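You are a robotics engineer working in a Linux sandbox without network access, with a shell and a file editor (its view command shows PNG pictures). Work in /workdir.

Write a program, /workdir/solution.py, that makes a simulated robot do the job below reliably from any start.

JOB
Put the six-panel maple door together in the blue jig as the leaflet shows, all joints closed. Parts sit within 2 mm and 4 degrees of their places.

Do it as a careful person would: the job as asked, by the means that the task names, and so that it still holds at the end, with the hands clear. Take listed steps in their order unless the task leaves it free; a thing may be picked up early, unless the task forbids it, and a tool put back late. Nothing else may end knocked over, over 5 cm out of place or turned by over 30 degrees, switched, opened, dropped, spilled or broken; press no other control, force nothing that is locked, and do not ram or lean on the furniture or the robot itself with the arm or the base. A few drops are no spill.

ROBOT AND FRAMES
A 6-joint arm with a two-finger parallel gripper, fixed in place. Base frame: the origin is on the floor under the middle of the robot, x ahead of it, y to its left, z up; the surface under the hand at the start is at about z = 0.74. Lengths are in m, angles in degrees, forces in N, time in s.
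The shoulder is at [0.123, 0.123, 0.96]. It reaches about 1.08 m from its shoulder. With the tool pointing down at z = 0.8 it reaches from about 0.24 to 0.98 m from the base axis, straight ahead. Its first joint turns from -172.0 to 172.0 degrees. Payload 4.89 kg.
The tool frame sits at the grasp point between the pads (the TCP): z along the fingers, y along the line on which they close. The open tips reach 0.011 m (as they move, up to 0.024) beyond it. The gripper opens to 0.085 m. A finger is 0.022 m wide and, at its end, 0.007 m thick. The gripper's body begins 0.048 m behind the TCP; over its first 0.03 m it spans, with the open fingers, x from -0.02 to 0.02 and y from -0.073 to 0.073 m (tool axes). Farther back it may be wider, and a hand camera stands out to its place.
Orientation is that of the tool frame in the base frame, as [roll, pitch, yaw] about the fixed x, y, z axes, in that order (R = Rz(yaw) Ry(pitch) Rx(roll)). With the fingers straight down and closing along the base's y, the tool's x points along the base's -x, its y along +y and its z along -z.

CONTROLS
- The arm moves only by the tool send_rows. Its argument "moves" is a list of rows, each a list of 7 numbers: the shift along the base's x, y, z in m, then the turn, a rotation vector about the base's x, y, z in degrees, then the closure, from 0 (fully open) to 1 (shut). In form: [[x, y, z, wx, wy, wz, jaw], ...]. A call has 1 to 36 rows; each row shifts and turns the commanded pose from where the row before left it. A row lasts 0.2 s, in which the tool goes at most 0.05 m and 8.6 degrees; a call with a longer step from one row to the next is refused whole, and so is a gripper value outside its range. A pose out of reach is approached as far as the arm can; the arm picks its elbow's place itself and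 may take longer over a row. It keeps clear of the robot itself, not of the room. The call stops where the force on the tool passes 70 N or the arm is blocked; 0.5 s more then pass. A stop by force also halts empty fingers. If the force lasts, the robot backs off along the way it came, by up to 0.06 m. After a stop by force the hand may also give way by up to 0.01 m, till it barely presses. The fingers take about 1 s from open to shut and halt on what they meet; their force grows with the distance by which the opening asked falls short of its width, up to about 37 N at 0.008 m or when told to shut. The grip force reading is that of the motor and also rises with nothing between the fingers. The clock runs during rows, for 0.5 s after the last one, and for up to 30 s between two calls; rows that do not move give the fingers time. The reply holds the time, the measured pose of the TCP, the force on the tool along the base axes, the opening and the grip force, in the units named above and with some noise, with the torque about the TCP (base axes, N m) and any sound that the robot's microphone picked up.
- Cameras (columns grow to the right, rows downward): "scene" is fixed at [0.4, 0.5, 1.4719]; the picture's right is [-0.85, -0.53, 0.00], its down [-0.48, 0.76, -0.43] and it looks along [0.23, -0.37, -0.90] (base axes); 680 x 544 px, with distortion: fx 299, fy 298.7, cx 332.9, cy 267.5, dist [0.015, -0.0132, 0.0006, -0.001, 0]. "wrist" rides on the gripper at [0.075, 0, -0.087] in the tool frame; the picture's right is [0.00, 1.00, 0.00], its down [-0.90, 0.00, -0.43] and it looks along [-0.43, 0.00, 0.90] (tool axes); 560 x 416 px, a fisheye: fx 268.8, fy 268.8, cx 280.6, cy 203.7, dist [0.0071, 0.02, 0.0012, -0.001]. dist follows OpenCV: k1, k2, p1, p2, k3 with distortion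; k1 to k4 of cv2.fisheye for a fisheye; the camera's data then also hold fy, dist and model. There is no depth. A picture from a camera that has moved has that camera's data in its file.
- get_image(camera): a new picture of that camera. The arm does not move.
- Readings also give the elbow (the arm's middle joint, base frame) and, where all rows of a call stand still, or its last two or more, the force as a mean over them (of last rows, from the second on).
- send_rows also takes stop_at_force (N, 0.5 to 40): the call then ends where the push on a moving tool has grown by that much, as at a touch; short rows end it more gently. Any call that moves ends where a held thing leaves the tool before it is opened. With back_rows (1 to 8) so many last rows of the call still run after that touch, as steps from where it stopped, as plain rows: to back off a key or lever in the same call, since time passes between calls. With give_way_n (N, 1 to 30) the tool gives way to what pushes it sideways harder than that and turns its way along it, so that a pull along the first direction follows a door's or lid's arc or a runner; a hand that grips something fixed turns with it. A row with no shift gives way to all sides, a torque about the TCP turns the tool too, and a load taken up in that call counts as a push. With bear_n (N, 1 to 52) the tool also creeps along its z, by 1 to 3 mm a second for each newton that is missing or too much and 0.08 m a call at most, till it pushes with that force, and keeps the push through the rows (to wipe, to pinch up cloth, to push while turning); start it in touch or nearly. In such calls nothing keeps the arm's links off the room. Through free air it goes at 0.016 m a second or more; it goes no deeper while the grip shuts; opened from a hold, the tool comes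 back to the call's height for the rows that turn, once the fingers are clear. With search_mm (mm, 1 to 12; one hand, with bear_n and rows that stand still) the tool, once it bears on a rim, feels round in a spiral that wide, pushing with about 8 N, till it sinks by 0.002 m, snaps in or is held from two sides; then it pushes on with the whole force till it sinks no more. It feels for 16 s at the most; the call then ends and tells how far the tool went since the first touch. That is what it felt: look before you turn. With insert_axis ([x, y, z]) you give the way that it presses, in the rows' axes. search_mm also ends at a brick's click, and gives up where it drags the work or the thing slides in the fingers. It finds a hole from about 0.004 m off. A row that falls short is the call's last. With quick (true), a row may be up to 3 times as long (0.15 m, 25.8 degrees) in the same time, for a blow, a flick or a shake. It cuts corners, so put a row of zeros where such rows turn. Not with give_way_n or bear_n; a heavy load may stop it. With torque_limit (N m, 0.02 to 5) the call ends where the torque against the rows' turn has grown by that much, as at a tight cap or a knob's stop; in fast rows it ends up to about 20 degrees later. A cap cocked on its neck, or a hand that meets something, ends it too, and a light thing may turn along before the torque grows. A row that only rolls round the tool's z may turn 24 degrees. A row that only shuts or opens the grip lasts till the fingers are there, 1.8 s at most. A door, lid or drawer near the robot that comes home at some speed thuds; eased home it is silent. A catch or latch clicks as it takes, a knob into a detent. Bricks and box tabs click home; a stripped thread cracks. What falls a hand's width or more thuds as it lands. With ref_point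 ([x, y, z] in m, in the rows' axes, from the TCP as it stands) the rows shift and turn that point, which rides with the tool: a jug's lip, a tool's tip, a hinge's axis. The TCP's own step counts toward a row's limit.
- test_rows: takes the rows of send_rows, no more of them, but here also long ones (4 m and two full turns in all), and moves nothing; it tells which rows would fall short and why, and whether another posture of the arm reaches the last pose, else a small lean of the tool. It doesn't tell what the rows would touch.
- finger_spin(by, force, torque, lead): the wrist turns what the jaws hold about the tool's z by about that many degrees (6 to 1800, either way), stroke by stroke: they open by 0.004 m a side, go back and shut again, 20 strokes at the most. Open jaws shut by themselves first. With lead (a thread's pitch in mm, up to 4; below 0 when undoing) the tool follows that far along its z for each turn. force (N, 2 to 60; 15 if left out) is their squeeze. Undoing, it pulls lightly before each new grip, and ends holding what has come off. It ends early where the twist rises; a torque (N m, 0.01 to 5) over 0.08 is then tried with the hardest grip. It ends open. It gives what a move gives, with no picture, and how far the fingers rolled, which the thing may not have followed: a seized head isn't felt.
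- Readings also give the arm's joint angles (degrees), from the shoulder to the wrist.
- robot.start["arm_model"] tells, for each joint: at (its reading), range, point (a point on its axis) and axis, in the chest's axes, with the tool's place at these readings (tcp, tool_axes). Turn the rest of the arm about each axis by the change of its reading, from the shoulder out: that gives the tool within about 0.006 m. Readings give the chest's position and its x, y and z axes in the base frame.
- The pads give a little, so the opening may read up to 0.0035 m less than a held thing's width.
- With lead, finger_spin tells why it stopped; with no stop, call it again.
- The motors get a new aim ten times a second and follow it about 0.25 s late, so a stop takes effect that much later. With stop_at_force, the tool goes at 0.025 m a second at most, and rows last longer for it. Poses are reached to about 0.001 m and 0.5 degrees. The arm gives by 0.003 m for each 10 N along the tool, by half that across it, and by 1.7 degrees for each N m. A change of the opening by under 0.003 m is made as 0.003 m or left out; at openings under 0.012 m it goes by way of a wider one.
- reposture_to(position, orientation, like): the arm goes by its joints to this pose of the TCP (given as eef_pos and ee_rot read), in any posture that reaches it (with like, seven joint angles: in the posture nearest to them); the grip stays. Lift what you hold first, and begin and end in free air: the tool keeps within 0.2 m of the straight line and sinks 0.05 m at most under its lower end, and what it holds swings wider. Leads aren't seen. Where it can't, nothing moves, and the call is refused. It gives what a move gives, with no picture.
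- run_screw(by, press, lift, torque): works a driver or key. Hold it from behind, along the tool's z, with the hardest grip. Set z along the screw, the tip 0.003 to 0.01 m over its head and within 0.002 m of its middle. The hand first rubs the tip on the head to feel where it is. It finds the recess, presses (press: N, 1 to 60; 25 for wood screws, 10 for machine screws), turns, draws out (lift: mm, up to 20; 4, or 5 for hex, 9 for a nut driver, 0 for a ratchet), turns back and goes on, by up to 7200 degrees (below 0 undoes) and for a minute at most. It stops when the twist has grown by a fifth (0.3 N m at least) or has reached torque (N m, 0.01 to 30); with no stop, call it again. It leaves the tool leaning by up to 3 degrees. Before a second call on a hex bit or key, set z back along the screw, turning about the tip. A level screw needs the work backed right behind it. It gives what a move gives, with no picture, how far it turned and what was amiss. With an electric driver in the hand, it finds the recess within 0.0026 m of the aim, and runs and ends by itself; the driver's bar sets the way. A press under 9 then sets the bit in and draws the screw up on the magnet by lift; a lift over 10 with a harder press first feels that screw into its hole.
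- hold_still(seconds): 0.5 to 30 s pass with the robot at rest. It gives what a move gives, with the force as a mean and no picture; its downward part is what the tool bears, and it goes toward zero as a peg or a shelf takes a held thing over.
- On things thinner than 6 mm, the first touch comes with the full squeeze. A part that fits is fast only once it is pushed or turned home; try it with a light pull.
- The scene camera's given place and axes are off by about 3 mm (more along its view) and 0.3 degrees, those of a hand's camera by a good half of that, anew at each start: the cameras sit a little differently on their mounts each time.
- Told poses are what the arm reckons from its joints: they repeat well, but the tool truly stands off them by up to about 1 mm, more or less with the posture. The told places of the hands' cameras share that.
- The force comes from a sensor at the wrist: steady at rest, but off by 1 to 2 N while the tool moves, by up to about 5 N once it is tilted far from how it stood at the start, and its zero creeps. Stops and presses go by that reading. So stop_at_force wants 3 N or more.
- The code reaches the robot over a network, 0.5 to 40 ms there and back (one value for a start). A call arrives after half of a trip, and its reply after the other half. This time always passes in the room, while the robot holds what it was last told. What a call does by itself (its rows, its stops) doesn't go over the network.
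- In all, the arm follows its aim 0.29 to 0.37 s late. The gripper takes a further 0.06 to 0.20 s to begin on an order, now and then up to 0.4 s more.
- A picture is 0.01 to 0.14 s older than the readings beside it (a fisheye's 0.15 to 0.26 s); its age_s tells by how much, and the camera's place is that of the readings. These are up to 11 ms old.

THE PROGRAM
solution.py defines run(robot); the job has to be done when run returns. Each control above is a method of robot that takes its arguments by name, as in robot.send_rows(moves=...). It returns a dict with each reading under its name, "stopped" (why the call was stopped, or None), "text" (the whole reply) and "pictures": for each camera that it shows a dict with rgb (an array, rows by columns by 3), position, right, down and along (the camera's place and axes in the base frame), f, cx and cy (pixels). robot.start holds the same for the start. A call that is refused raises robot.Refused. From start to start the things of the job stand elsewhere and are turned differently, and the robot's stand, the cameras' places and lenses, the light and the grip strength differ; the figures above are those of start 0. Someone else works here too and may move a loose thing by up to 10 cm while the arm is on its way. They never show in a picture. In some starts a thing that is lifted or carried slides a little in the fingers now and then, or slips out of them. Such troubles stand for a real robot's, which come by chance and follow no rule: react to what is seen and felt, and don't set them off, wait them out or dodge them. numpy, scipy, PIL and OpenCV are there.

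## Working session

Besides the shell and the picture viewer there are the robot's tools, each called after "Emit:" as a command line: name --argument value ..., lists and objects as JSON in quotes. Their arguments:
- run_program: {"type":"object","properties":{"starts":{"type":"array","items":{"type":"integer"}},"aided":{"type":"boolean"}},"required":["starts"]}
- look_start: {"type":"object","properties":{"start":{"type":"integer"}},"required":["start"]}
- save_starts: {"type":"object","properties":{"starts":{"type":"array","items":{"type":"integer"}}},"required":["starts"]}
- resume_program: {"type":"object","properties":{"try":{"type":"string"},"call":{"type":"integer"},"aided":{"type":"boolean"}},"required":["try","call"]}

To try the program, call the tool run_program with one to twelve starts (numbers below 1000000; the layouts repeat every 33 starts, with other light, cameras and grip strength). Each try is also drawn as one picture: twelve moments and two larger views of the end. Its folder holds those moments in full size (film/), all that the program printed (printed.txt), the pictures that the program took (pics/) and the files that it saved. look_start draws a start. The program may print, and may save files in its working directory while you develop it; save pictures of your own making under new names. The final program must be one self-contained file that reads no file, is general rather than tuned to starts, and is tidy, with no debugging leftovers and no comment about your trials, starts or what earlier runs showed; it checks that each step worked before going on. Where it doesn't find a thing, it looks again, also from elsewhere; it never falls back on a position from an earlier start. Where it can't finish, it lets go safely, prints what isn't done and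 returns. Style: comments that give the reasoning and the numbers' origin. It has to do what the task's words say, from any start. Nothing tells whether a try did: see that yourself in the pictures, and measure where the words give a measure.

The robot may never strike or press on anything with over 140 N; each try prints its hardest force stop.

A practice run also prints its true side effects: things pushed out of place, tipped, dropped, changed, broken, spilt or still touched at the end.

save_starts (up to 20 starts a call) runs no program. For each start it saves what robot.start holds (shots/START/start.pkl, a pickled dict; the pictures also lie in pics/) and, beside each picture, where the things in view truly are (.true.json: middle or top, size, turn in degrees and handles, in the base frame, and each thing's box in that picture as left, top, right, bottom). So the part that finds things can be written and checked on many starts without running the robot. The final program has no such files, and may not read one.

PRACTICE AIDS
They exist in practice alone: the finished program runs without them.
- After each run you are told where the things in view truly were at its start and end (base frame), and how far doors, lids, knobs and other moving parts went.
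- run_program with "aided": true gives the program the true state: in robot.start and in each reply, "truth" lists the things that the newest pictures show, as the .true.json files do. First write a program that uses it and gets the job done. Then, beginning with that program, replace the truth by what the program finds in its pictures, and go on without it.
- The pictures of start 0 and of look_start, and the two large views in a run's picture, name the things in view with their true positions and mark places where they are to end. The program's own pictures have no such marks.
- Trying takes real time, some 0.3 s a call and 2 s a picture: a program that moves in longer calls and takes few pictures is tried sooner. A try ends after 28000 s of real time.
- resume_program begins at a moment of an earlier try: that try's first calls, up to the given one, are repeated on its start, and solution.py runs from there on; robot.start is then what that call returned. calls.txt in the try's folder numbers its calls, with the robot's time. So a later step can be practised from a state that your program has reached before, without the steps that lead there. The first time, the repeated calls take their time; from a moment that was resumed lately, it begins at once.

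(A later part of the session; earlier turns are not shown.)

```bash
cd /workdir && cat src/d_fit.py src/d_silhouette.py src/e_arm.py
```

```text
# ---------------------------------------------------------------- fitting shapes to pictures

class Outline:
    """The edge points of a shape that a view should show, and where."""

    def __init__(self, view, shape, T, others=(), sides=False, within=9.0):
        R = T[:3, :3]
        points = apply(T, shape.points)
        to_eye = unit(view.eye - points)
        n1, n2 = shape.n1 @ R.T, shape.n2 @ R.T
        c1, c2 = (n1 * to_eye).sum(1), (n2 * to_eye).sum(1)
        # The light comes from above: an upward face is brighter than whatever lies past its edge.
        lit1, lit2 = (n1[:, 2] > 0.75) & (c1 > 0.2), (n2[:, 2] > 0.75) & (c2 > 0.2)
        lit = lit1 | lit2
        outward = np.where((lit1 | (~lit & (c1 > c2)))[:, None], n2, n1)
        keep = lit.copy()
        if sides:       # an upright face shows its edge only against the background
            keep |= (np.maximum(c1, c2) > 0.02) & (np.minimum(c1, c2) < 0.02)
        uv = view.project(points)
        keep &= view.shows(uv) & (np.linalg.norm(view.eye - points, axis=1) < within)
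        for solid, where in [(shape, T), *others]:
            if keep.any():
                keep[keep] = ~solid.hides(where, view.eye, points[keep])
        self.view, self.colour = view, shape.colour
        self.points, self.uv, self.lit = shape.points[keep], uv[keep], lit[keep] & (not sides)
        self.direction = np.abs(shape.along[keep]).argmax(1)
        self.share = np.bincount(shape.edge[keep])[shape.edge[keep]] ** -0.7      # short edges count, too
        self.tangent = unit(view.project(points[keep] + 1e-4 * shape.along[keep] @ R.T) - self.uv)
        self.normal = self.tangent[:, ::-1] * [-1, 1]
        side = ((view.project(points[keep] + 1e-4 * outward[keep]) - self.uv) * self.normal).sum(1)
        self.normal *= np.where(side < 0, -1, 1)[:, None]

    def contrast(self, step):
        """How much like this outline's edges a colour step from inside to outside is."""
        lit = self.lit.reshape((-1,) + (1,) * (step.ndim - 2))
        # Against white paper only the hue tells.
        signed = np.maximum(step @ (self.colour + 0.12), (step[..., 0] - step[..., 2]) * self.colour[0])
        return np.where(lit, signed, 0.8 * np.linalg.norm(step, axis=-1))

    def measure(self, reach):
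        """Looks for each edge up to `reach` pixels to either side. Sets `found` and `offset`."""
        s = span(reach + 1, 0.25)
        grid = (self.uv[:, None, None] + s[:, None, None] * self.normal[:, None, None]
                + np.array([-1.0, 0, 1.0])[:, None] * self.tangent[:, None, None])
        profile = sample(self.view.smooth, grid, cv2.INTER_CUBIC).mean(2)
        slope, s = self.contrast(profile[:, :-4] - profile[:, 4:]), s[2:-2]
        peak = (slope[:, 2:-2] >= slope[:, 1:-3]) & (slope[:, 2:-2] > slope[:, 3:-1])
        k = np.argmax(np.where(peak, slope[:, 2:-2], 0) * np.exp(-0.5 * (s[2:-2] / reach) ** 2), 1) + 2
        rows = np.arange(len(k))
        a, b, c = slope[rows, k - 2], slope[rows, k], slope[rows, k + 2]
        self.found = peak[rows, k - 2] & (b > 3.0)
        self.weight = np.clip(b / 12, 0.1, 1) * self.found
        self.offset = s[k] + np.clip(0.25 * (a - c) / np.minimum(a - 2 * b + c, -1e-6), -0.5, 0.5)
        self.offset -= 0.2 * self.lit       # blur makes a bright face look that much larger

    def misfit(self, T):
        """Pixels from each measured edge to where the shape at T has it."""
        return ((self.view.project(apply(T, self.points)) - self.uv) * self.normal).sum(1) - self.offset


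class Fit:
    """A shape's pose, refined on its edges in some views.

    `prior` holds the six standard deviations of the first guess, in the axes of `frame` or the shape's
    own; a seventh is for the 0.2 pixels or so by which a part's shaded edges lie inward.
    `support` is the share of expected edges that were seen in place, for the worse edge direction.
    """

    def __init__(self, views, shape, T, prior, others=(), sides=False, reach=3.0, within=9.0, frame=None):
        v, frame = np.zeros(len(prior)), T if frame is None else frame
        rest = inv(frame) @ T
        for r in (reach, min(reach, 2.0), 1.25):
            lines = [Outline(view, shape, frame @ motion(v) @ rest, others, sides, within) for view in views]
            lines = [line for line in lines if len(line.uv)]
            if not lines:
                self.T, self.support, self.count, self.score, self.evidence = T, 0.0, 0, 0.0, 0.0
                return
            for line in lines:
                line.measure(r)
            weight = np.concatenate([line.weight for line in lines])

            def misfit(v):
                return np.concatenate([line.misfit(frame @ motion(v) @ rest) for line in lines]) + (v[6:] - 0.2).sum()
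            v = least_squares(misfit, weight, v, prior, r)
        self.T = frame @ motion(v) @ rest
        good = (weight > 0) & (np.abs(misfit(v)) < 0.9)
        direction = np.concatenate([line.direction for line in lines])
        shares = [good[direction == a].mean() for a in range(3) if (direction == a).sum() >= 5]
        self.support, self.count = min(shares, default=0.0), int(good.sum())
        share = np.concatenate([line.share for line in lines])
        self.score = np.average(weight * np.exp(-(misfit(v) / 0.8) ** 2), weights=share)
        self.evidence = (self.score - 0.35) * share.sum()


def least_squares(misfit, weight, v, prior, reach):
    """Gauss-Newton steps that give little weight to edges far off."""
    r = misfit(v)
    J = np.stack([(misfit(v + 1e-5 * e) - r) / 1e-5 for e in np.eye(len(v))], 1)
    for scale in (0.7, 0.5, 0.35, 0.3, 0.3):
        # Half a pixel for each point: neighbours' errors aren't independent.
        w = weight / (1 + (r / (scale * reach)) ** 2) ** 2 / 0.5 ** 2
        H = J.T @ (J * w[:, None]) + np.diag(prior ** -2.0)
        step = -np.linalg.solve(H, J.T @ (w * r) + v / prior ** 2)
        v, r = v + step, r + J @ step
    return v


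def best_shifts(view, shape, T, ranges, count, others=(), sides=False, frame=None):
    """Tries a grid of motions of the shape ({which of the six: values}); returns the best few poses."""
    line = Outline(view, shape, T, others, sides)
    if len(line.uv) < 8:
        return [T]
    grid = np.zeros((int(np.prod([len(r) for r in ranges.values()])), 6))
    grid[:, list(ranges)] = list(itertools.product(*ranges.values()))
    frame, scores = T if frame is None else frame, []
    points = apply(inv(frame) @ T, line.points)
    for part in np.array_split(grid, len(grid) * len(line.uv) // 200000 + 1):
        moved = np.einsum("mij,nj->nmi", Rotation.from_rotvec(part[:, 3:]).as_matrix(), points) + part[:, :3]
        uv = view.project(apply(frame, moved))
        out = 1.5 * line.normal[:, None]
        contrast = line.contrast(sample(view.smooth, uv - out) - sample(view.smooth, uv + out))
        scores.append(line.share @ (np.tanh(contrast / 30) * view.shows(uv)))
    scores = np.concatenate(scores).reshape([len(r) for r in ranges.values()])
    peaks = np.flatnonzero(scores == maximum_filter(scores, 3))
    return [frame @ motion(grid[i]) @ inv(frame) @ T for i in peaks[np.argsort(-scores.flat[peaks])[:count]]]


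def best_shift(view, shape, T, ranges, others=(), sides=False, frame=None):
    return best_shifts(view, shape, T, ranges, 1, others, sides, frame)[0]


def find_rectangles(view, height, length, width, colour, near, radius, least):
    """Level rectangles of a material at a height, within `radius` of `near`: (score, pose), best first.

    The picture is laid flat onto that height. A place scores by the least of the colour steps over
    the rectangle's sides, so a piece of something longer or wider doesn't count.
    """
    cell = min(2.0 * MM, width / 4)
    axis = span(np.hypot(radius + length / 2, width / 2) + 0.01, cell)
    gx, gy = np.meshgrid(axis, axis)
    points = np.stack([gx + near[0], gy + near[1], np.full_like(gx, height)], -1)
    uv = view.project(points)
    seen = (view.shows(uv) & (unit(view.eye - points)[..., 2] > 0.45)).astype(np.float32)
    flat = np.dstack([sample(view.smooth @ colour, uv) * seen, seen])
    # In the turned picture half the length is a whole number of cells, and so is half the width.
    a, b = 2 * int(np.clip(round(length / 0.01), 8, 32)), int(round(width / 2 / cell))
    step = np.array([length / 2 / a, width / 2 / b])
    inner = (radius / step).astype(int)
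    middle = inner + [a + 2, b + 2]
    hits = []
    for angle in np.linspace(0, 180, int(length / cell * 0.6) + 1, endpoint=False):
        M = turn(Z, angle)[:2, :2] * step / cell
        level = cv2.warpAffine(flat, np.c_[M, len(axis) // 2 - M @ middle], tuple(2 * middle + 1),
                               flags=cv2.WARP_INVERSE_MAP | cv2.INTER_LINEAR)
        steps = []
        for box, sides in (((int(a * 0.8) | 1, 1), [(x * a // 2, y * b, 0, 2 * y) for x in (-1, 1) for y in (-1, 1)]),
                           ((1, int(b * 1.4) | 1), [(x * a, 0, 2 * x, 0) for x in (-1, 1)])):
            mean = cv2.blur(level, box)
            mean = np.where(mean[..., 1] > 0.5, mean[..., 0] / np.maximum(mean[..., 1], 0.5), np.float32("nan"))
            for x, y, dx, dy in sides:
                inside, outside = (mean[b + 2 + y + k * dy:, a + 2 + x + k * dx:][:2 * inner[1] + 1, :2 * inner[0] + 1]
                                   for k in (-1, 1))
                steps.append(inside - outside)
        score = np.fmax(np.min(steps, 0) + 0.05 * sum(steps), 0)
        for j, i in zip(*np.nonzero((score > least) & (score == cv2.dilate(score, np.ones((5, 9)))))):
            at = (np.array([i, j]) - inner) * step
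            hits.append((float(score[j, i]), shift(near[0], near[1], height) @ turn(Z, angle) @ shift(*at)))
    found = []
    for score, T in sorted(hits, key=lambda hit: -hit[0]):
        if all(np.linalg.norm(T[:3, 3] - other[:3, 3]) > max(width, 0.015) for _, other in found):
            found.append((score, T))
    return found


# ---------------------------------------------------------------- finding a part that may lie in any way

def cast(solids, eye, rays):
    """How far each ray goes before it meets one of some blocks."""
    nearest = np.full(rays.shape[:-1], np.inf)
    for block in itertools.chain(*solids):
        axes, way = block[6:].reshape(3, 3), block[:3] - eye
        cone = rays @ unit(way) > np.sqrt(max(1 - block[3:6] @ block[3:6] / (way @ way), 0)) - 1e-3
        ends = (axes @ way + [[[-1]], [[1]]] * block[3:6]) / (rays[cone] @ axes.T + 1e-12)
        enter, leave = ends.min(0).max(1), ends.max(0).min(1)
        nearest[cone] = np.minimum(nearest[cone], np.where((0 < enter) & (enter < leave), enter, np.inf))
    return nearest


class Backdrop:
    """A picture, at half size, set against what a cell knows.

    `wood` is 1 where it shows wood that no known part accounts for, -1 where it shows bare bench
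    or jig, and 0 where it can't tell. `depth` is the distance to the known things.
    """

    def __init__(self, view, cell):
        self.view, self.rays = view, view.rays()
        plane = (cell.bench - view.eye[2]) / np.minimum(self.rays[..., 2], -0.2)
        on_bench = (cell.outside(view.eye + self.rays * plane[..., None]) < -5 * MM) & (self.rays[..., 2] < -0.2)
        groups = ([cell.jig.blocks()], [p.blocks() for p in cell.parts if p.shape is not PANEL],
                  [p.blocks() for p in cell.parts if p.shape is PANEL], cell.white)
        layers = [np.where(on_bench, plane, 9.0), *(cast(group, view.eye, self.rays) for group in groups)]
        self.depth, front = np.min(layers, 0).astype(np.float32), np.argmin(layers, 0)
        seen = (view.valid[::2, ::2] > 0) & (self.depth < 9)
        # Each less a rim, for the blur and for errors in the known poses.
        bare, frame, panel = (seen & (cv2.erode(mask.astype(np.uint8), np.ones((3, 3))) > 0)
                              for mask in (front < 2, front == 2, front == 3))
        # Colour as brightness, red over blue, and green over both, in logarithms from the bench's own.
        colour = np.log(cv2.GaussianBlur(view.rgb, (0, 0), 1.2)[::2, ::2] + 2) @ [[0, 1, -0.5], [1, 0, 1], [0, -1, -0.5]]
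        colour -= np.median(colour[bare & (front == 0)], 0) if (bare & (front == 0)).any() else 0
        # Weights fitted to pictures in many lights: wood is greener than the bench, a panel redder than the frame.
        wood, red = np.tanh(colour @ [1.25, 0.75, 75] - 1.5), np.tanh(colour @ [2.4, 20, -55] + 0.3)
        self.wood = (wood * bare).astype(np.float32)
        self.over_frame = (0.4 * np.minimum(wood, red) * frame).astype(np.float32)
        self.over_panel = (0.4 * np.minimum(wood, -red) * panel).astype(np.float32)

    def blobs(self, least):
        """For each patch of stray wood over some area, the largest first: the points that it hides."""
        mask = ((self.wood > 0.5) & (self.depth < 0.7)).astype(np.uint8)
        mask &= cv2.dilate(cv2.erode(mask, np.ones((2, 2))), np.ones((2, 2)), anchor=(0, 0))
        labels = cv2.connectedComponents(mask)[1]
        areas = np.bincount(labels.ravel(), (mask * (2 * self.depth / self.view.f[0]) ** 2).ravel())
        return [self.view.eye + self.rays[labels == i] * self.depth[labels == i, None]
                for i in np.argsort(-np.bincount(labels.ravel())) if areas[i] > least]

    def evidence(self, shape, points):
        """What the picture says for or against a shape's wood at some points."""
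        uv = self.view.project(points) / 2
        shown = np.linalg.norm(points - self.view.eye, axis=-1) < sample(self.depth, uv, cv2.INTER_NEAREST) + 2 * MM
        return sample(self.wood + (self.over_frame if shape is PANEL else self.over_panel), uv) * shown

    def cover(self, shape, rot, at):
        """For many poses of a shape: the stray wood that it covers, less the bare background (solid angle)."""
        points, normals = (v @ rot.transpose(0, 2, 1) for v in shape.skin)
        points = points + at[:, None]
        to_eye = self.view.eye - points
        angle = np.maximum((normals * to_eye).sum(-1), 0) / np.maximum(np.linalg.norm(to_eye, axis=-1), 0.1) ** 3
        return (self.evidence(shape, points) * angle).sum(1)


def silhouette_poses(backdrops, shape, seeds, bench, rng):
    """Poses of a shape near some points that best cover the stray wood in some pictures.

    Many guesses each take random steps, which get shorter, and the worst drop out.
    """
    def scored(rot, at):
        at[:, 2] = np.maximum(at[:, 2], bench + (np.abs(rot[:, 2]) @ shape.hull[:, :, 1].T).max(1))
        return np.concatenate([sum(backdrop.cover(shape, rot[i:i + 600], at[i:i + 600]) for backdrop in backdrops)
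                               for i in range(0, len(at), 600)])
    # Half of the guesses lie squarely on a face, as most things do.
    square = Rotation.from_euler("yxz", np.c_[np.full(3000, 90 * (shape.kind == "rail")), rng.integers(0, 2, 3000) * 90,
                                              rng.uniform(0, 180, 3000)], degrees=True)
    rot = Rotation.from_quat(np.vstack([square.as_quat(), rng.normal(size=(3000, 4))])).as_matrix()
    at = rng.choice(seeds, len(rot)) + np.einsum("nij,nj->ni", rot, rng.normal(size=(len(rot), 3)) * shape.half / 3)
    best = np.argsort(-scored(rot, at))[:150]
    lever = np.maximum(np.roll(shape.half, 1), np.roll(shape.half, 2))
    for reach in np.geomspace(0.014, 0.001, 22):
        tries = 1800 // len(best)
        rot, at = rot[best.repeat(tries)], at[best.repeat(tries)]
        steps = rng.normal(size=(len(at), 6)) * reach * (rng.random((len(at), 6)) < 0.5)
        steps[::tries] = 0
        at += np.einsum("nij,nj->ni", rot, steps[:, :3])
        rot = rot @ Rotation.from_rotvec(steps[:, 3:] / lever).as_matrix()
        score = scored(rot, at).reshape(-1, tries)
        best = (score.argmax(1) + tries * np.arange(len(score)))[np.argsort(-score.max(1))[:max(10, int(len(score) * 0.85))]]
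    return [pose(rot[i], at[i]) for i in best]


# ---------------------------------------------------------------- the arm

OPEN = 0.0853
# The wrist camera in the tool frame, as the robot's description gives it.
CAMERA = pose(np.array([[0, 1, 0], [-0.9028, 0, -0.43], [-0.43, 0, 0.9028]]).T, (0.075, 0, -0.087))


class Trouble(Exception):
    """A step did not work; the text says why."""


class Arm:
    """The robot's moves and readings, with a model of its joints to plan them."""

    def __init__(self, robot):
        self.robot = robot
        start, model = robot.start, robot.start["arm_model"]
        chest = shift(*start["chest position"])
        self.joints = [i for i, axis in enumerate(model["axis"]) if any(axis)]
        self.axes = unit(np.array(model["axis"])[self.joints])
        self.points = apply(chest, np.array(model["point"])[self.joints])
        self.home = np.array(model["at"])[self.joints] * DEG
        self.limits = np.array(model["range"])[self.joints] * DEG
        self.home_tool = chest @ pose(Rotation.from_matrix(np.array(model["tool_axes"]).T).as_matrix(), model["tcp"])
        self.cross = np.cross(np.eye(3), self.axes[:, None])
        self.jaw = 0.0
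        self.least_width = 0.0      # an opening under this means that the load is gone
        self.read(start)
        self.aim = self.T           # the pose that the rows so far add up to

    def read(self, reply):
        self.T = pose(Rotation.from_euler("xyz", reply["ee_rot"], degrees=True).as_matrix(), reply["eef_pos"])
        self.q = np.array(reply["joint angles"])[self.joints] * DEG
        self.force = np.array(reply.get("mean force") or reply["ft_force"])
        self.torque = np.array(reply["torque"])
        self.width, self.stopped, self.reply = reply["gripper_width"], reply["stopped"], reply

    def chain(self, q):
        """The tool's pose, and each joint's point and axis, at the joint angles q."""
        angle = (q - self.home)[:, None, None]
        turns = np.eye(3) + np.sin(angle) * self.cross + (1 - np.cos(angle)) * self.cross @ self.cross
        R, t, points, axes = np.eye(3), np.zeros(3), [], []
        for step, point, axis in zip(turns, self.points, self.axes):
            points.append(R @ point + t)
            axes.append(R @ axis)
            R = R @ step
            t = points[-1] - R @ point
        return pose(R, t) @ self.home_tool, np.array(points), np.array(axes)

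    def solve(self, T, q=None):
        """Joint angles for a tool pose, in the kind of posture that the guess `q` has; or None.

        With one pad above the other, the usual posture would hang the wrist down to the bench, so
        the wrist is then turned over.
        """
        if q is None:
            q = self.home.copy()
            q[0] += (heading(T[:3, 3] - self.points[0]) - heading(self.home_tool[:3, 3] - self.points[0])) * DEG
            if abs(T[2, 1]) > 0.8:
                q[3:5] -= np.pi / 2, np.pi
            x = self.chain(q)[0][:3, :3].T @ T[:3, :3]
            q[5] += np.arctan2(x[1, 0] - x[0, 1], x[0, 0] + x[1, 1])
        side = np.sign(q[4])
        for _ in range(25):
            tool, points, axes = self.chain(q)
            error = np.r_[T[:3, 3] - tool[:3, 3], Rotation.from_matrix(T[:3, :3] @ tool[:3, :3].T).as_rotvec()]
            if np.abs(error).max() < 2e-5:
                q = np.r_[q[:5], (q[5] + np.pi) % (2 * np.pi) - np.pi]
                # Stay off the stops, off the straight elbow and off the wrist's dead point.
                return q if self.leeway(q) > 2 * DEG and q[2] > 14 * DEG and side * np.sin(q[4]) > 0.25 else None
            J = np.c_[np.cross(axes, tool[:3, 3] - points), axes].T
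            step = np.linalg.solve(J.T @ J + 1e-5 * np.eye(6), J.T @ error)
            q = q + step * min(1, 0.4 / np.abs(step).max())
            q[2] = max(q[2], 5 * DEG)
        return None

    def leeway(self, q):
        """The least angle between a joint and its stops."""
        return min((q - self.limits[:, 0]).min(), (self.limits[:, 1] - q).min())

    def links(self, q):
        """Blocks round the forearm and its round end, 120 mm thick, and the wrist's three housings."""
        tool, points, axes = self.chain(q)
        end = points[3] + 0.009 * unit(points[3] - points[2])
        wrist = tool[:3, 3] - 0.242 * tool[:3, 2]       # where the last two axes meet
        rows = []
        for a, b, across, past, half in ((points[2], end, axes[3], 0, 0.06), (end, end + MM * axes[3], Z, 0.06, 0.06),
                                         (points[3], points[4], axes[4], 0.05, 0.046), (points[4], wrist, axes[3], 0.057, 0.046),
                                         (wrist, wrist + 0.03 * tool[:3, 2], axes[4], 0.05, 0.046)):
            along = unit(b - a)
            across = unit(np.cross(along, across))
            rows.append(np.r_[(a + b) / 2, np.linalg.norm(b - a) / 2 + past, half, half, along, across, np.cross(along, across)])
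        return np.array(rows)

    def call(self, rows, **options):
        """Sends up to 36 rows. False if the robot stopped the move."""
        try:
            self.read(self.robot.send_rows(moves=rows, **options))
        except self.robot.Refused as refusal:
            self.aim = self.T
            raise Trouble(f"a move was refused: {refusal}") from refusal
        slipped = self.least_width and (self.width < self.least_width or "left the tool" in (self.stopped or ""))
        if slipped or self.stopped:
            self.aim = self.T
        if slipped:
            raise Trouble("the part has slipped out of the fingers")
        return not self.stopped

    def send(self, poses, still=0, **options):
        """One row to each pose, then rows at rest. False if the robot stopped the move."""
        rows = []
        for T in [*poses, *[poses[-1] if poses else self.aim] * still]:
            twist = Rotation.from_matrix(T[:3, :3] @ self.aim[:3, :3].T).as_rotvec(degrees=True)
            rows.append([float(v) for v in (*(T[:3, 3] - self.aim[:3, 3]), *twist, self.jaw)])
            self.aim = T
        return all(self.call(rows[first:first + 36], **options) for first in range(0, len(rows), 36))

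    def follow(self, postures):
        """Goes through some joint angles and comes to rest. False if the robot stopped the move.

        The robot picks the joint angles itself, so they are checked just past the wrist's dead point.
        """
        poses = [self.chain(q)[0] for q in postures]
        past = next((i for i, q in enumerate(postures) if np.sin(q[4]) * np.sign(self.q[4]) < -0.24), 0)
        if past:
            if not self.send(poses[:past + 1], still=2):
                return False
            if np.abs(self.q - postures[past]).max() > 20 * DEG:
                raise Trouble("the wrist has not turned over")
        return self.send(poses[past:], still=2)

    def steps(self, start, goal, step):
        """Poses along the straight way, at most `step` apart (turns: as if on a lever of 0.15 m)."""
        way, angle = apart(start, goal)
        count = int(max(way / step, angle / min(6.0, step * 400)) + 0.999) or 1
        return [between(start, goal, (i + 1) / count) for i in range(count)]

    def line(self, goal, step=0.03, **options):
        return self.send(self.steps(self.aim, goal, step), **options)

    def settle(self):
        """In free air, takes out what the robot's running sum of the rows has drifted from ours."""
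        way, angle = apart(self.T, self.aim)
        # Poses are reached on a grid of about 1 mm and half a degree; less than that is no drift.
        if way > 0.95 * MM or angle > 0.5:
            goal, self.aim = self.aim, self.T
            self.line(goal, still=2)

    def swing(self, a, b, point=None):
        """Joint angles row by row from one posture to another, easing in and out.

        The first three joints keep a `point` of the tool frame as near to the straight way as they can.
        """
        def posture(share):
            q = a + (b - a) * share
            for _ in range(0 if point is None else 4):
                tool, points, axes = self.chain(q)
                at, moves = apply(tool, point), np.eye(6, 3)
                moves[3] = -axes[:3] @ axes[3]      # the fourth joint undoes their tilt of the hand
                J = np.cross(axes, at - points).T @ moves
                q = q + moves @ np.linalg.solve(J.T @ J + 1e-3 * np.eye(3), J.T @ (apply(start + share * way, point) - at))
                q -= moves[:, 2] * min(q[2] - 14 * DEG, 0)
            return q
        start, way = self.chain(a)[0], self.chain(b)[0] - self.chain(a)[0]
        rough = [self.chain(posture(share))[0] for share in np.linspace(0, 1, 7)]
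        length, angle = np.max([apart(A, B) for A, B in zip(rough, rough[1:])], 0) * 6
        # The easing's peak speed is 1.5 times the mean; a row may go 50 mm and 8.6 degrees.
        count = int(1.5 * max(length / 0.044, angle / 7.6)) + 1
        return (posture(s * s * (3 - 2 * s)) for s in np.arange(1, count + 1) / count)

    def grip(self, opening):
        self.jaw, self.least_width = float(np.clip(1 - opening / OPEN, 0, 1)), 0.0
        self.send([], still=1)
```

```bash
cd /workdir && cat src/f_cell.py src/g_find.py
```

```text
# ---------------------------------------------------------------- the arm among the things on the bench

class Part:
    def __init__(self, shape, T, level=True, strayed=False):
        self.shape, self.T = shape, T
        self.level = level                          # it rests squarely on the bench or in the holder
        self.strayed = strayed                      # it has been moved or has fallen
        self.fitted = False                         # it is in its place in the door
        self.known = shape.kind in ("muntin", "panel")      # it is clear which faces are grooved
        self.grooved = [None, None]                 # what its two narrow faces have shown

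    def blocks(self, T=None):
        return blocks(self.shape.hull, self.T if T is None else T)


class Cell:
    """What is known of the bench, and the looks and free moves that rest on it."""

    def __init__(self, robot):
        self.arm = Arm(robot)
        self.bench = 0.74           # the task's figure, refined on the jig
        self.mount = np.eye(4)      # the wrist camera's true pose in its told one
        self.jig = None
        self.parts = []
        self.white, self.holder = [], []        # blocks round the leaflet and the can, and round the panel holder
        self.unsure = []                        # blocks round where a missing part may stand out
        self.ground = None                      # the bench's corners, counter-clockwise
        self.lost = None                        # the part that last went missing, as it then was
        self.held, self.hold = None, None       # the part in the fingers, and its pose in the tool frame
        self.rng = np.random.default_rng(0)

    def look(self):
        """A wrist picture with the gripper masked out. The arm must have come to rest."""
        view = View(self.arm.robot.get_image(camera="wrist")["pictures"]["wrist"])
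        view.T, view.tool = view.told @ self.mount, view.told @ inv(CAMERA)
        hand = np.zeros(view.valid.shape, np.uint8)
        for points in hand_outline(self.arm.width):
            cv2.fillConvexPoly(hand, cv2.convexHull(view.project(apply(view.tool, points)).astype(np.int32)), 1)
        view.valid[cv2.dilate(hand, np.ones((9, 9))) > 0] = 0
        if self.held:
            self.held.T = view.tool @ self.hold
        return view

    def others(self, part):
        """Shapes and poses of what may hide a part."""
        return [(p.shape, p.T) for p in [*self.parts, self.jig] if p and p is not part]

    def slab(self):
        """A block for the bench, larger than the arm's reach."""
        return blocks([(0.3, 1.5), (-1.0, 1.2), (0, self.bench)], np.eye(4))

    def obstacles(self, *without):
        """Blocks round everything but the load: first the bench, then what stands on it."""
        parts = [p.blocks() for p in [*self.parts, self.jig] if p and p is not self.held and p not in without]
        return np.vstack([self.slab(), *self.white, *self.holder, *self.unsure, *parts])

    def outside(self, points):
        """How far points lie past the bench's edges; below zero over the bench."""
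        outward = unit((np.roll(self.ground, -1, 0) - self.ground)[:, ::-1] * [1, -1])
        return (points[..., :2] @ outward.T - (self.ground * outward).sum(1)).max(-1)

    def body(self, q, T=None, width=None, load=True):
        """Blocks of the arm and the hand, and of what it holds."""
        T = self.arm.chain(q)[0] if T is None else T
        rows = [self.arm.links(q), blocks(hand_boxes(self.arm.width if width is None else width), T)]
        return np.vstack(rows + [self.held.blocks(T @ self.hold)] if load and self.held else rows)

    def room(self, T, width=None, things=None, load=True):
        """The gap that arm, hand and load would have at a tool pose; far below zero if out of reach."""
        q = self.arm.solve(T)
        return -1.0 if q is None else clearance(self.body(q, T, width, load), self.obstacles() if things is None else things)

    def raised(self, T, q, up, back):
        """Joint angles near q for their pose T moved up and toward the arm's foot, farther back if out of reach."""
        inward = unit((self.arm.points[0] - T[:3, 3]) * [1, 1, 0])
        for more in np.arange(0, 0.2, 0.02):
            moved = self.arm.solve(shift(*(up * Z + (back + more) * inward)) @ T, q)
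            if moved is not None:
                return moved
        return q

    def route(self, goal):
        """Rows of joint angles to a pose that keep clear of everything, or None."""
        arm, things = self.arm, self.obstacles()
        first, last = self.raised(arm.T, arm.q, 0, 0), arm.solve(goal)
        if last is None:
            return None
        ends = [(T, clearance(self.body(q), things) - 2 * MM) for T, q in ((arm.T, first), (goal, last))]

        # A load goes the straight way; an even turn of the joints would swing it over the door or off the bench.
        point = self.hold[:3, 3] if self.held else None

        def free(a, b):
            for q in arm.swing(a, b, point):
                T = arm.chain(q)[0]
                # 25 mm on the way covers the arm's lag; near the ends, what the ends themselves have.
                need = min(0.025, *(gap + 0.15 * apart(T, end)[0] for end, gap in ends))
                if clearance(self.body(q, T), things, 0.03) < need:
                    return False
            return True
        if free(first, last):
            return list(arm.swing(first, last, point))
        detours = [(0, 0), (0.05, 0), (0.1, 0), (0.05, 0.1), (0.17, 0), (0.12, 0.12), (0, 0.1), (0.25, 0.05), (0.2, 0.22)]
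        vias = [[q for q in (self.raised(T, end, *d) for d in detours) if free(end, q)]
                for T, end in ((arm.T, first), (goal, last))]
        for i, j in sorted(itertools.product(*(range(len(v)) for v in vias)), key=sum):
            if free(vias[0][i], vias[1][j]):
                stations = first, vias[0][i], vias[1][j], last
                return [q for a, b in zip(stations, stations[1:]) for q in arm.swing(a, b, point)]
        return None

    def withdraw(self, *ways):
        """Backs the hand straight out of a tight spot, by the roomiest of some ways."""
        arm, things, options = self.arm, self.obstacles(), []
        for back in ways or (Z, -arm.T[:3, 2], unit(Z - arm.T[:3, 2])):
            poses, gaps = [], []
            for way in np.r_[0.005, 0.012, np.arange(0.022, 0.2, 0.014)]:
                T = shift(*back * way) @ arm.aim
                gap = self.room(T, things=things)
                if gap == -1 or (way > 0.05 and gaps[-1] > 0.022):
                    break
                poses.append(T)
                gaps.append(gap)
            if poses:
                options.append((min(*gaps, 3 * MM) + min(gaps[-1], 0.022) / 10, poses))
        if options:
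            arm.send(max(options, key=lambda option: option[0])[1], still=1)

    def travel(self, goal):
        """Takes the tool through free air to a pose and lets it come to rest."""
        rows = self.route(goal)
        if rows is None:
            self.withdraw()
            rows = self.route(goal)
        if rows is None:
            raise Trouble("no free way for the arm")
        if not self.arm.follow(rows):
            raise Trouble(f"the arm was stopped: {self.arm.stopped}")
        self.arm.settle()

    def calibrate(self, views):
        """Fits the jig's pose and the camera's mount together: only the true mount suits all the views."""
        v, start = np.zeros(12), self.jig.T
        # The task gives the mount to about 2 mm and 0.2 degrees; the jig is flat on the bench.
        prior = np.r_[spread(2, 2, 2, 0.25, 0.25, 0.25), spread(5, 5, 1, 0.05, 0.05, 1)]

        def set_up(v):
            self.mount, self.jig.T = motion(v[:6]), start @ motion(v[6:])
            for view in views:
                view.T = view.told @ self.mount
        for reach in (6, 4, 2.5, 1.5, 1.25):
            lines = [Outline(view, JIG, self.jig.T, self.others(self.jig), within=0.33) for view in views]
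            for line in lines:
                line.measure(reach)

            def misfit(v):
                set_up(v)
                return np.concatenate([line.misfit(self.jig.T) for line in lines])
            v = least_squares(misfit, np.concatenate([line.weight for line in lines]), v, prior, reach)
            set_up(v)
        self.bench = self.jig.T[2, 3]


# ---------------------------------------------------------------- finding things

class Rest:
    """A way in which a shape stands, and the level rectangle that then shows from above (mm)."""

    def __init__(self, shape, attitude, top, length, width, least):
        self.shape, self.attitude, self.least = shape, attitude, least
        self.top, self.length, self.width = top * MM, length * MM, width * MM
        self.middle = 0.0 if shape is JIG else self.top - np.abs(attitude[2, :3]) @ shape.half


UPRIGHT, ON_SIDE = np.eye(4), turn(X, 90)
RAIL_FLAT = turn(Z, 90) @ ON_SIDE
JIG_REST = Rest(JIG, UPRIGHT, 11.1, 549.4, 89, 25)
IN_HOLDER = Rest(PANEL, UPRIGHT, 91.4, 118.6, 5.7, 36)
RESTS = [Rest(STILE, turn(X, 180), 45, 480, 19, 22), Rest(MIDDLE_RAIL, RAIL_FLAT, 19, 160, 45, 20), IN_HOLDER,
         Rest(MUNTIN, UPRIGHT, 30, 99.2, 19, 15)]
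NEEDED = {"stile": 2, "rail": 4, "muntin": 3, "panel": 6}


def facing(target, distance, slant, yaw):
    """The tool pose whose camera sees a point `slant` degrees off the vertical, from the side `yaw`.

    The point then lies 10 degrees off the fingers' direction, amid the picture's unhidden part.
    """
    T = pointing_down(yaw, 10 - slant)
    eye = target - distance * (T @ turn(Y, -10))[:3, 2]
    return shift(*(eye - T[:3, :3] @ CAMERA[:3, 3])) @ T


def is_grooved(view, part, face, others):
    """Whether a narrow face has a groove, or None if the picture doesn't settle it."""
    half = part.shape.half
    line = face * half + np.linspace(-0.65, 0.65, 21)[:, None] * half * (half == half.max())
    # The middle and the two lips; seen from the side, a groove is darkest just under its upper lip.
    across = np.array([-5.2, 0, 5.2, -7.5, 7.5]) + 0.6 * part.T[2, 1]
    points = apply(part.T, line[:, None] + across[:, None] * MM * Y)
    uv = view.project(points)
    good = view.shows(uv).all(1) & (unit(view.eye - points[:, 1]) @ (part.T[:3, :3] @ face) > 0.5)
    for shape, T in others:
        good &= ~shape.hides(T, view.eye, points.reshape(-1, 3)).reshape(points.shape[:2]).any(1)
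    if good.sum() < 7 or np.median(np.linalg.norm(uv[good, 0] - uv[good, 2], axis=1)) < 7:     # pixels
        return None
    light = sample(view.smooth, uv[good]).sum(-1) + 1
    # A plain face is evenly shaded; a groove is a fifth darker than its lips or more.
    ratio = np.median(2 * light[:, 1] / (light[:, 0] + light[:, 2]))
    return None if 0.85 < ratio < 0.92 else bool(ratio < 0.9)


class Bench(Cell):
    """Finds the jig, and the parts as they are laid out."""

    def loose(self, kind):
        return [p for p in self.parts if p.shape.kind == kind and not p.fitted]

    def missing(self):
        return [kind for kind, count in NEEDED.items() if sum(p.shape.kind == kind for p in self.parts) < count]

    def forget(self, part):
        """Takes a part off the list; the search for it will begin where it was."""
        self.parts.remove(part)
        self.lost = part

    def look_at(self, target, choices):
        """A picture of a point from the first of some (distance, slant, yaw) that the arm can take."""
        for choice in choices:
            goal = facing(target, *choice)
            if self.room(goal) > 0.012 and self.route(goal) is not None:
                self.travel(goal)
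                return self.look()
        return None

    def overlook(self, target, distance=0.38):
        """A picture of the bench round a point, from as steeply above as the arm reaches."""
        toward = heading(self.arm.points[0] - target)
        return self.look_at(target, [(distance + more, slant, yaw) for more in (0, 0.1) for slant in (12, 22, 32, 42, 50)
                                     for yaw in (180, toward)])

    def rest_fit(self, part, view, slack=0.0):
        """Fits a resting part, which stays level. It may be up to `slack` from where it is thought to be."""
        T, others = part.T, self.others(part)
        up = np.abs(T[2, :3]) > 0.7
        if slack:
            ranges = {axis: span(slack, 1.5 * MM) for axis in np.flatnonzero(~up)}
            ranges[3 + up.argmax()] = span(slack, 1.5 * MM) / part.shape.half.max()
            T = best_shift(view, part.shape, T, ranges, others)
        prior = np.r_[np.where(up, 0.5, 5) * MM, np.where(up, 3, 0.05) * DEG]
        fit = Fit([view], part.shape, T, prior, others, reach=4.0)
        twist = numbers(fit.T @ inv(T))[5] / DEG
        fit.T = pose((turn(Z, twist) @ T)[:3, :3], (*fit.T[:2, 3], T[2, 3]))
        return fit

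    def confirm(self, part, view, slack=6 * MM):
        """Whether the picture shows a resting part about where it is thought to be; refines its pose."""
        if part.level:
            fit = self.rest_fit(part, view)
            if fit.support < 0.85 and slack:
                fit = max(fit, self.rest_fit(part, view, slack), key=lambda f: f.support * f.count)
            # Less proof is needed for a part that is known already: a short edge may be hard to see.
            there = fit.support > 0.6 or (part in self.parts and fit.support > 0.4 and fit.score > 0.55)
        else:
            fit = Fit([view], part.shape, part.T, spread(0.4, 0.4, 0.4, 0.4, 0.4, 0.4), self.others(part), sides=True)
            there = fit.score > 0.35
        if there and fit.count > 20:
            part.T = fit.T
            return True
        return False

    def candidates(self, view, rest, near, radius):
        """Parts that a picture may show in one way of standing, with their scores."""
        found = find_rectangles(view, self.bench + rest.top, rest.length, rest.width, rest.shape.colour,
                                near, radius, rest.least)
        return [(score, view, Part(rest.shape, T @ shift(0, 0, rest.middle - rest.top) @ rest.attitude))
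                for score, T in found[:8]]

    def note_holder(self, panel):
        """Marks a panel's share of the holder, which is 90 mm wide and 24 high."""
        upright = shift(*panel.T[:3, 3]) @ turn(Z, heading(panel.T[:3, 0]))
        self.holder.append(blocks([(-0.046, 0.046), (-0.021, 0.021), (-0.05, -0.025)], upright))

    def detect(self, views):
        """Adds the missing parts that the pictures show."""
        for rest in RESTS:
            if rest.shape.kind not in self.missing():
                continue
            found = [c for view in views for c in self.candidates(view, rest, view.middle(self.bench), 0.3)]
            for _, view, part in sorted(found, key=lambda c: -c[0]):
                taken = np.vstack([p.blocks() for p in [*self.parts, self.jig]])
                if rest.shape.kind not in self.missing() or clearance(part.blocks(), taken) < -2 * MM:
                    continue
                # One rim of a grooved face and the lit side below it can pass for the whole face.
                if self.confirm(part, view, 14 * MM) and clearance(part.blocks(), taken) > -2 * MM:
                    self.parts.append(part)
                    self.note_grooves(part, views)
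                    if rest is IN_HOLDER:
                        self.note_holder(part)

    def note_grooves(self, part, views):
        """Reads the narrow faces of a stile or rail; once its grooves are clear, turns the model to suit."""
        if part.known:
            return
        faces, grooved = (Z, -Z) if part.shape is STILE else (X, -X), part.grooved
        for view, index in itertools.product(views, (0, 1)):
            if grooved[index] is None:
                grooved[index] = is_grooved(view, part, faces[index], self.others(part))
        settled = [p.shape for p in self.parts if p.known]
        one_groove = part.shape is STILE or False in grooved or settled.count(MIDDLE_RAIL) == 2
        if one_groove and grooved != [None, None]:
            part.known = True
            if grooved[0] is False or (grooved[0] is None and grooved[1]):
                part.T = part.T @ turn(X if part.shape is STILE else Z, 180)
            if part.shape is MIDDLE_RAIL:
                part.shape = END_RAIL
        elif part.shape is MIDDLE_RAIL and (grooved == [True, True] or settled.count(END_RAIL) == 2):
            part.known = True

    def identify(self, kind):
        """Looks at the narrow faces of stiles or rails until it is clear where their grooves are."""
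        # The outer rails and the faces toward the robot come first: that is the least way to go.
        parts = self.loose(kind)
        parts.sort(key=lambda p, all_parts=tuple(parts): -sum(apart(p.T, other.T)[0] for other in all_parts))
        for slant, side, part in itertools.product((50, 42), (1, -1), parts):
            self.note_grooves(part, [])
            normal = part.T[:3, 2 if kind == "stile" else 0]
            sign = side * np.sign(normal @ (self.arm.points[0] - part.T[:3, 3]))
            level = abs(normal[2]) > 0.5
            if part.known or (not level and part.grooved[int(sign < 0)] is not None):
                continue
            view = self.overlook(part.T[:3, 3], 0.25) if level else self.look_at(
                part.T[:3, 3], [(0.2, slant - less, heading(sign * normal) + swerve)
                                for swerve in (0, 25, -25, 45, -45) for less in (0, 12)])
            if view:
                if not self.confirm(part, view):
                    self.forget(part)
                    raise Trouble(f"a {kind} is not where it was")
                self.note_grooves(part, [view])
        for part in parts:
            self.note_grooves(part, [])

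    def find_jig(self):
        """Finds the jig, then calibrates the camera on it with the hand turned four ways."""
        for y, x in itertools.product((0.17, -0.15, 0.5), (0.72, 0.9)):
            view = self.overlook(np.array([x, y, self.bench]), 0.42)
            for _, _, jig in self.candidates(view, JIG_REST, (x, y), 0.25)[:2] if view else []:
                if self.confirm(jig, view, 0):
                    break
            else:
                continue
            # The door's frame: x along the jig, y toward the robot.
            jig.T = jig.T @ turn(Z, 0 if jig.T[:3, 1] @ jig.T[:3, 3] < 0 else 180)
            self.jig = jig
            break
        else:
            raise Trouble("the jig is not to be seen")
        views = [view]
        for x, y, yaw, tilt in ((170, 10, 90, 0), (-170, -10, 90, -45), (-170, -20, 90, 0), (-170, 0, 0, 0), (-150, 0, 180, 0)):
            goal = self.jig.T @ shift(x * MM, y * MM, 0.135) @ pointing_down(yaw, tilt)
            if self.room(goal) > 0.02:
                self.travel(goal)
                views.append(self.look())
        self.calibrate(views)
        return views

    def tour(self, stray=0.0):
        """Pictures of the whole bench, which reaches 0.7 m to each side of the jig and 0.4 m behind it.

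        The places may `stray` by chance, so that a second tour doesn't miss what the first one did.
        """
        for place in ((-0.45, 0.13), (-0.45, -0.12), (-0.1, -0.18), (0.0, 0.16), (0.43, 0.14), (0.4, -0.06)):
            view = self.overlook(apply(self.jig.T, (*place + self.rng.uniform(-stray, stray, 2), 0)))
            if view:
                yield view

    def fence(self, views):
        """Marks the bench's edges and, as room to keep off, the white things on it: the leaflet's board and a can."""
        grid = np.dstack(np.meshgrid(span(0.9, 0.005), span(0.6, 0.005), 0.0))
        points, blues, covered = apply(self.jig.T, grid), [], False
        for view in views:
            uv, rays = view.project(points), unit(points - view.eye)
            shown = view.shows(uv) & (rays[..., 2] < -0.45)
            wood = np.isfinite(cast([p.blocks() for p in self.parts], view.eye, rays))      # white, too, in a glare
            blues.append(np.ma.masked_where(~shown | wood, np.log(sample(view.smooth, uv) + 2) @ [-1, 0, 1]))
            covered |= shown & wood
        blue = np.ma.median(np.ma.stack(blues), 0)
        blue = (blue - np.ma.median(blue[np.linalg.norm(grid, axis=2) < 0.3])).filled(np.where(covered, 0, np.inf))

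        def patches(mask, finest, gap):
            mask = cv2.morphologyEx(mask.astype(np.uint8), cv2.MORPH_OPEN, np.ones((finest, finest)))
            count, labels = cv2.connectedComponents(cv2.morphologyEx(mask, cv2.MORPH_CLOSE, np.ones((gap, gap))))
            return [grid[labels == i, :2].astype(np.float32) for i in range(1, count)]
        # In the logarithm of blue over red, maple is 0.1 above the bench, grey or white 0.35 and the blue things 0.7.
        corners = cv2.convexHull(cv2.boxPoints(cv2.minAreaRect(max(patches(blue < 0.2, 9, 1), key=len))))[:, 0]
        self.ground = apply(self.jig.T, np.c_[corners, np.zeros(4)])[:, :2]
        for blob in patches((np.abs(blue - 0.4) < 0.18) & (grid[..., 1] < -0.06) & (self.outside(points) < -0.015), 3, 7):
            if len(blob) > 1000:
                # The board stands on the longest edge that faces the robot. It leans back, and is 0.3 m high.
                corners = cv2.approxPolyDP(cv2.convexHull(blob), 0.008, True)[:, 0]
                a, b = max(zip(np.roll(corners, -1, 0), corners), key=lambda ends: (ends[1] - ends[0])[0])
                T = shift(*a) @ turn(Z, heading(b - a))
                x, y = ((blob - a) @ T[:2, :2]).T
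                ends = x[y > -0.035].min() - 0.025, x[y > -0.035].max() + 0.025
                self.white.append(blocks([ends, (-0.2, 0.008), (0, 0.32)], self.jig.T @ T @ turn(X, 25)))
            elif len(blob) > 100:
                x, y = blob[blob[:, 1] > blob[:, 1].max() - 0.012].mean(0)      # the can's foot
                self.white.append(blocks([(x - 0.075, x + 0.075), (y - 0.125, y + 0.035), (0, 0.14)], self.jig.T))
```

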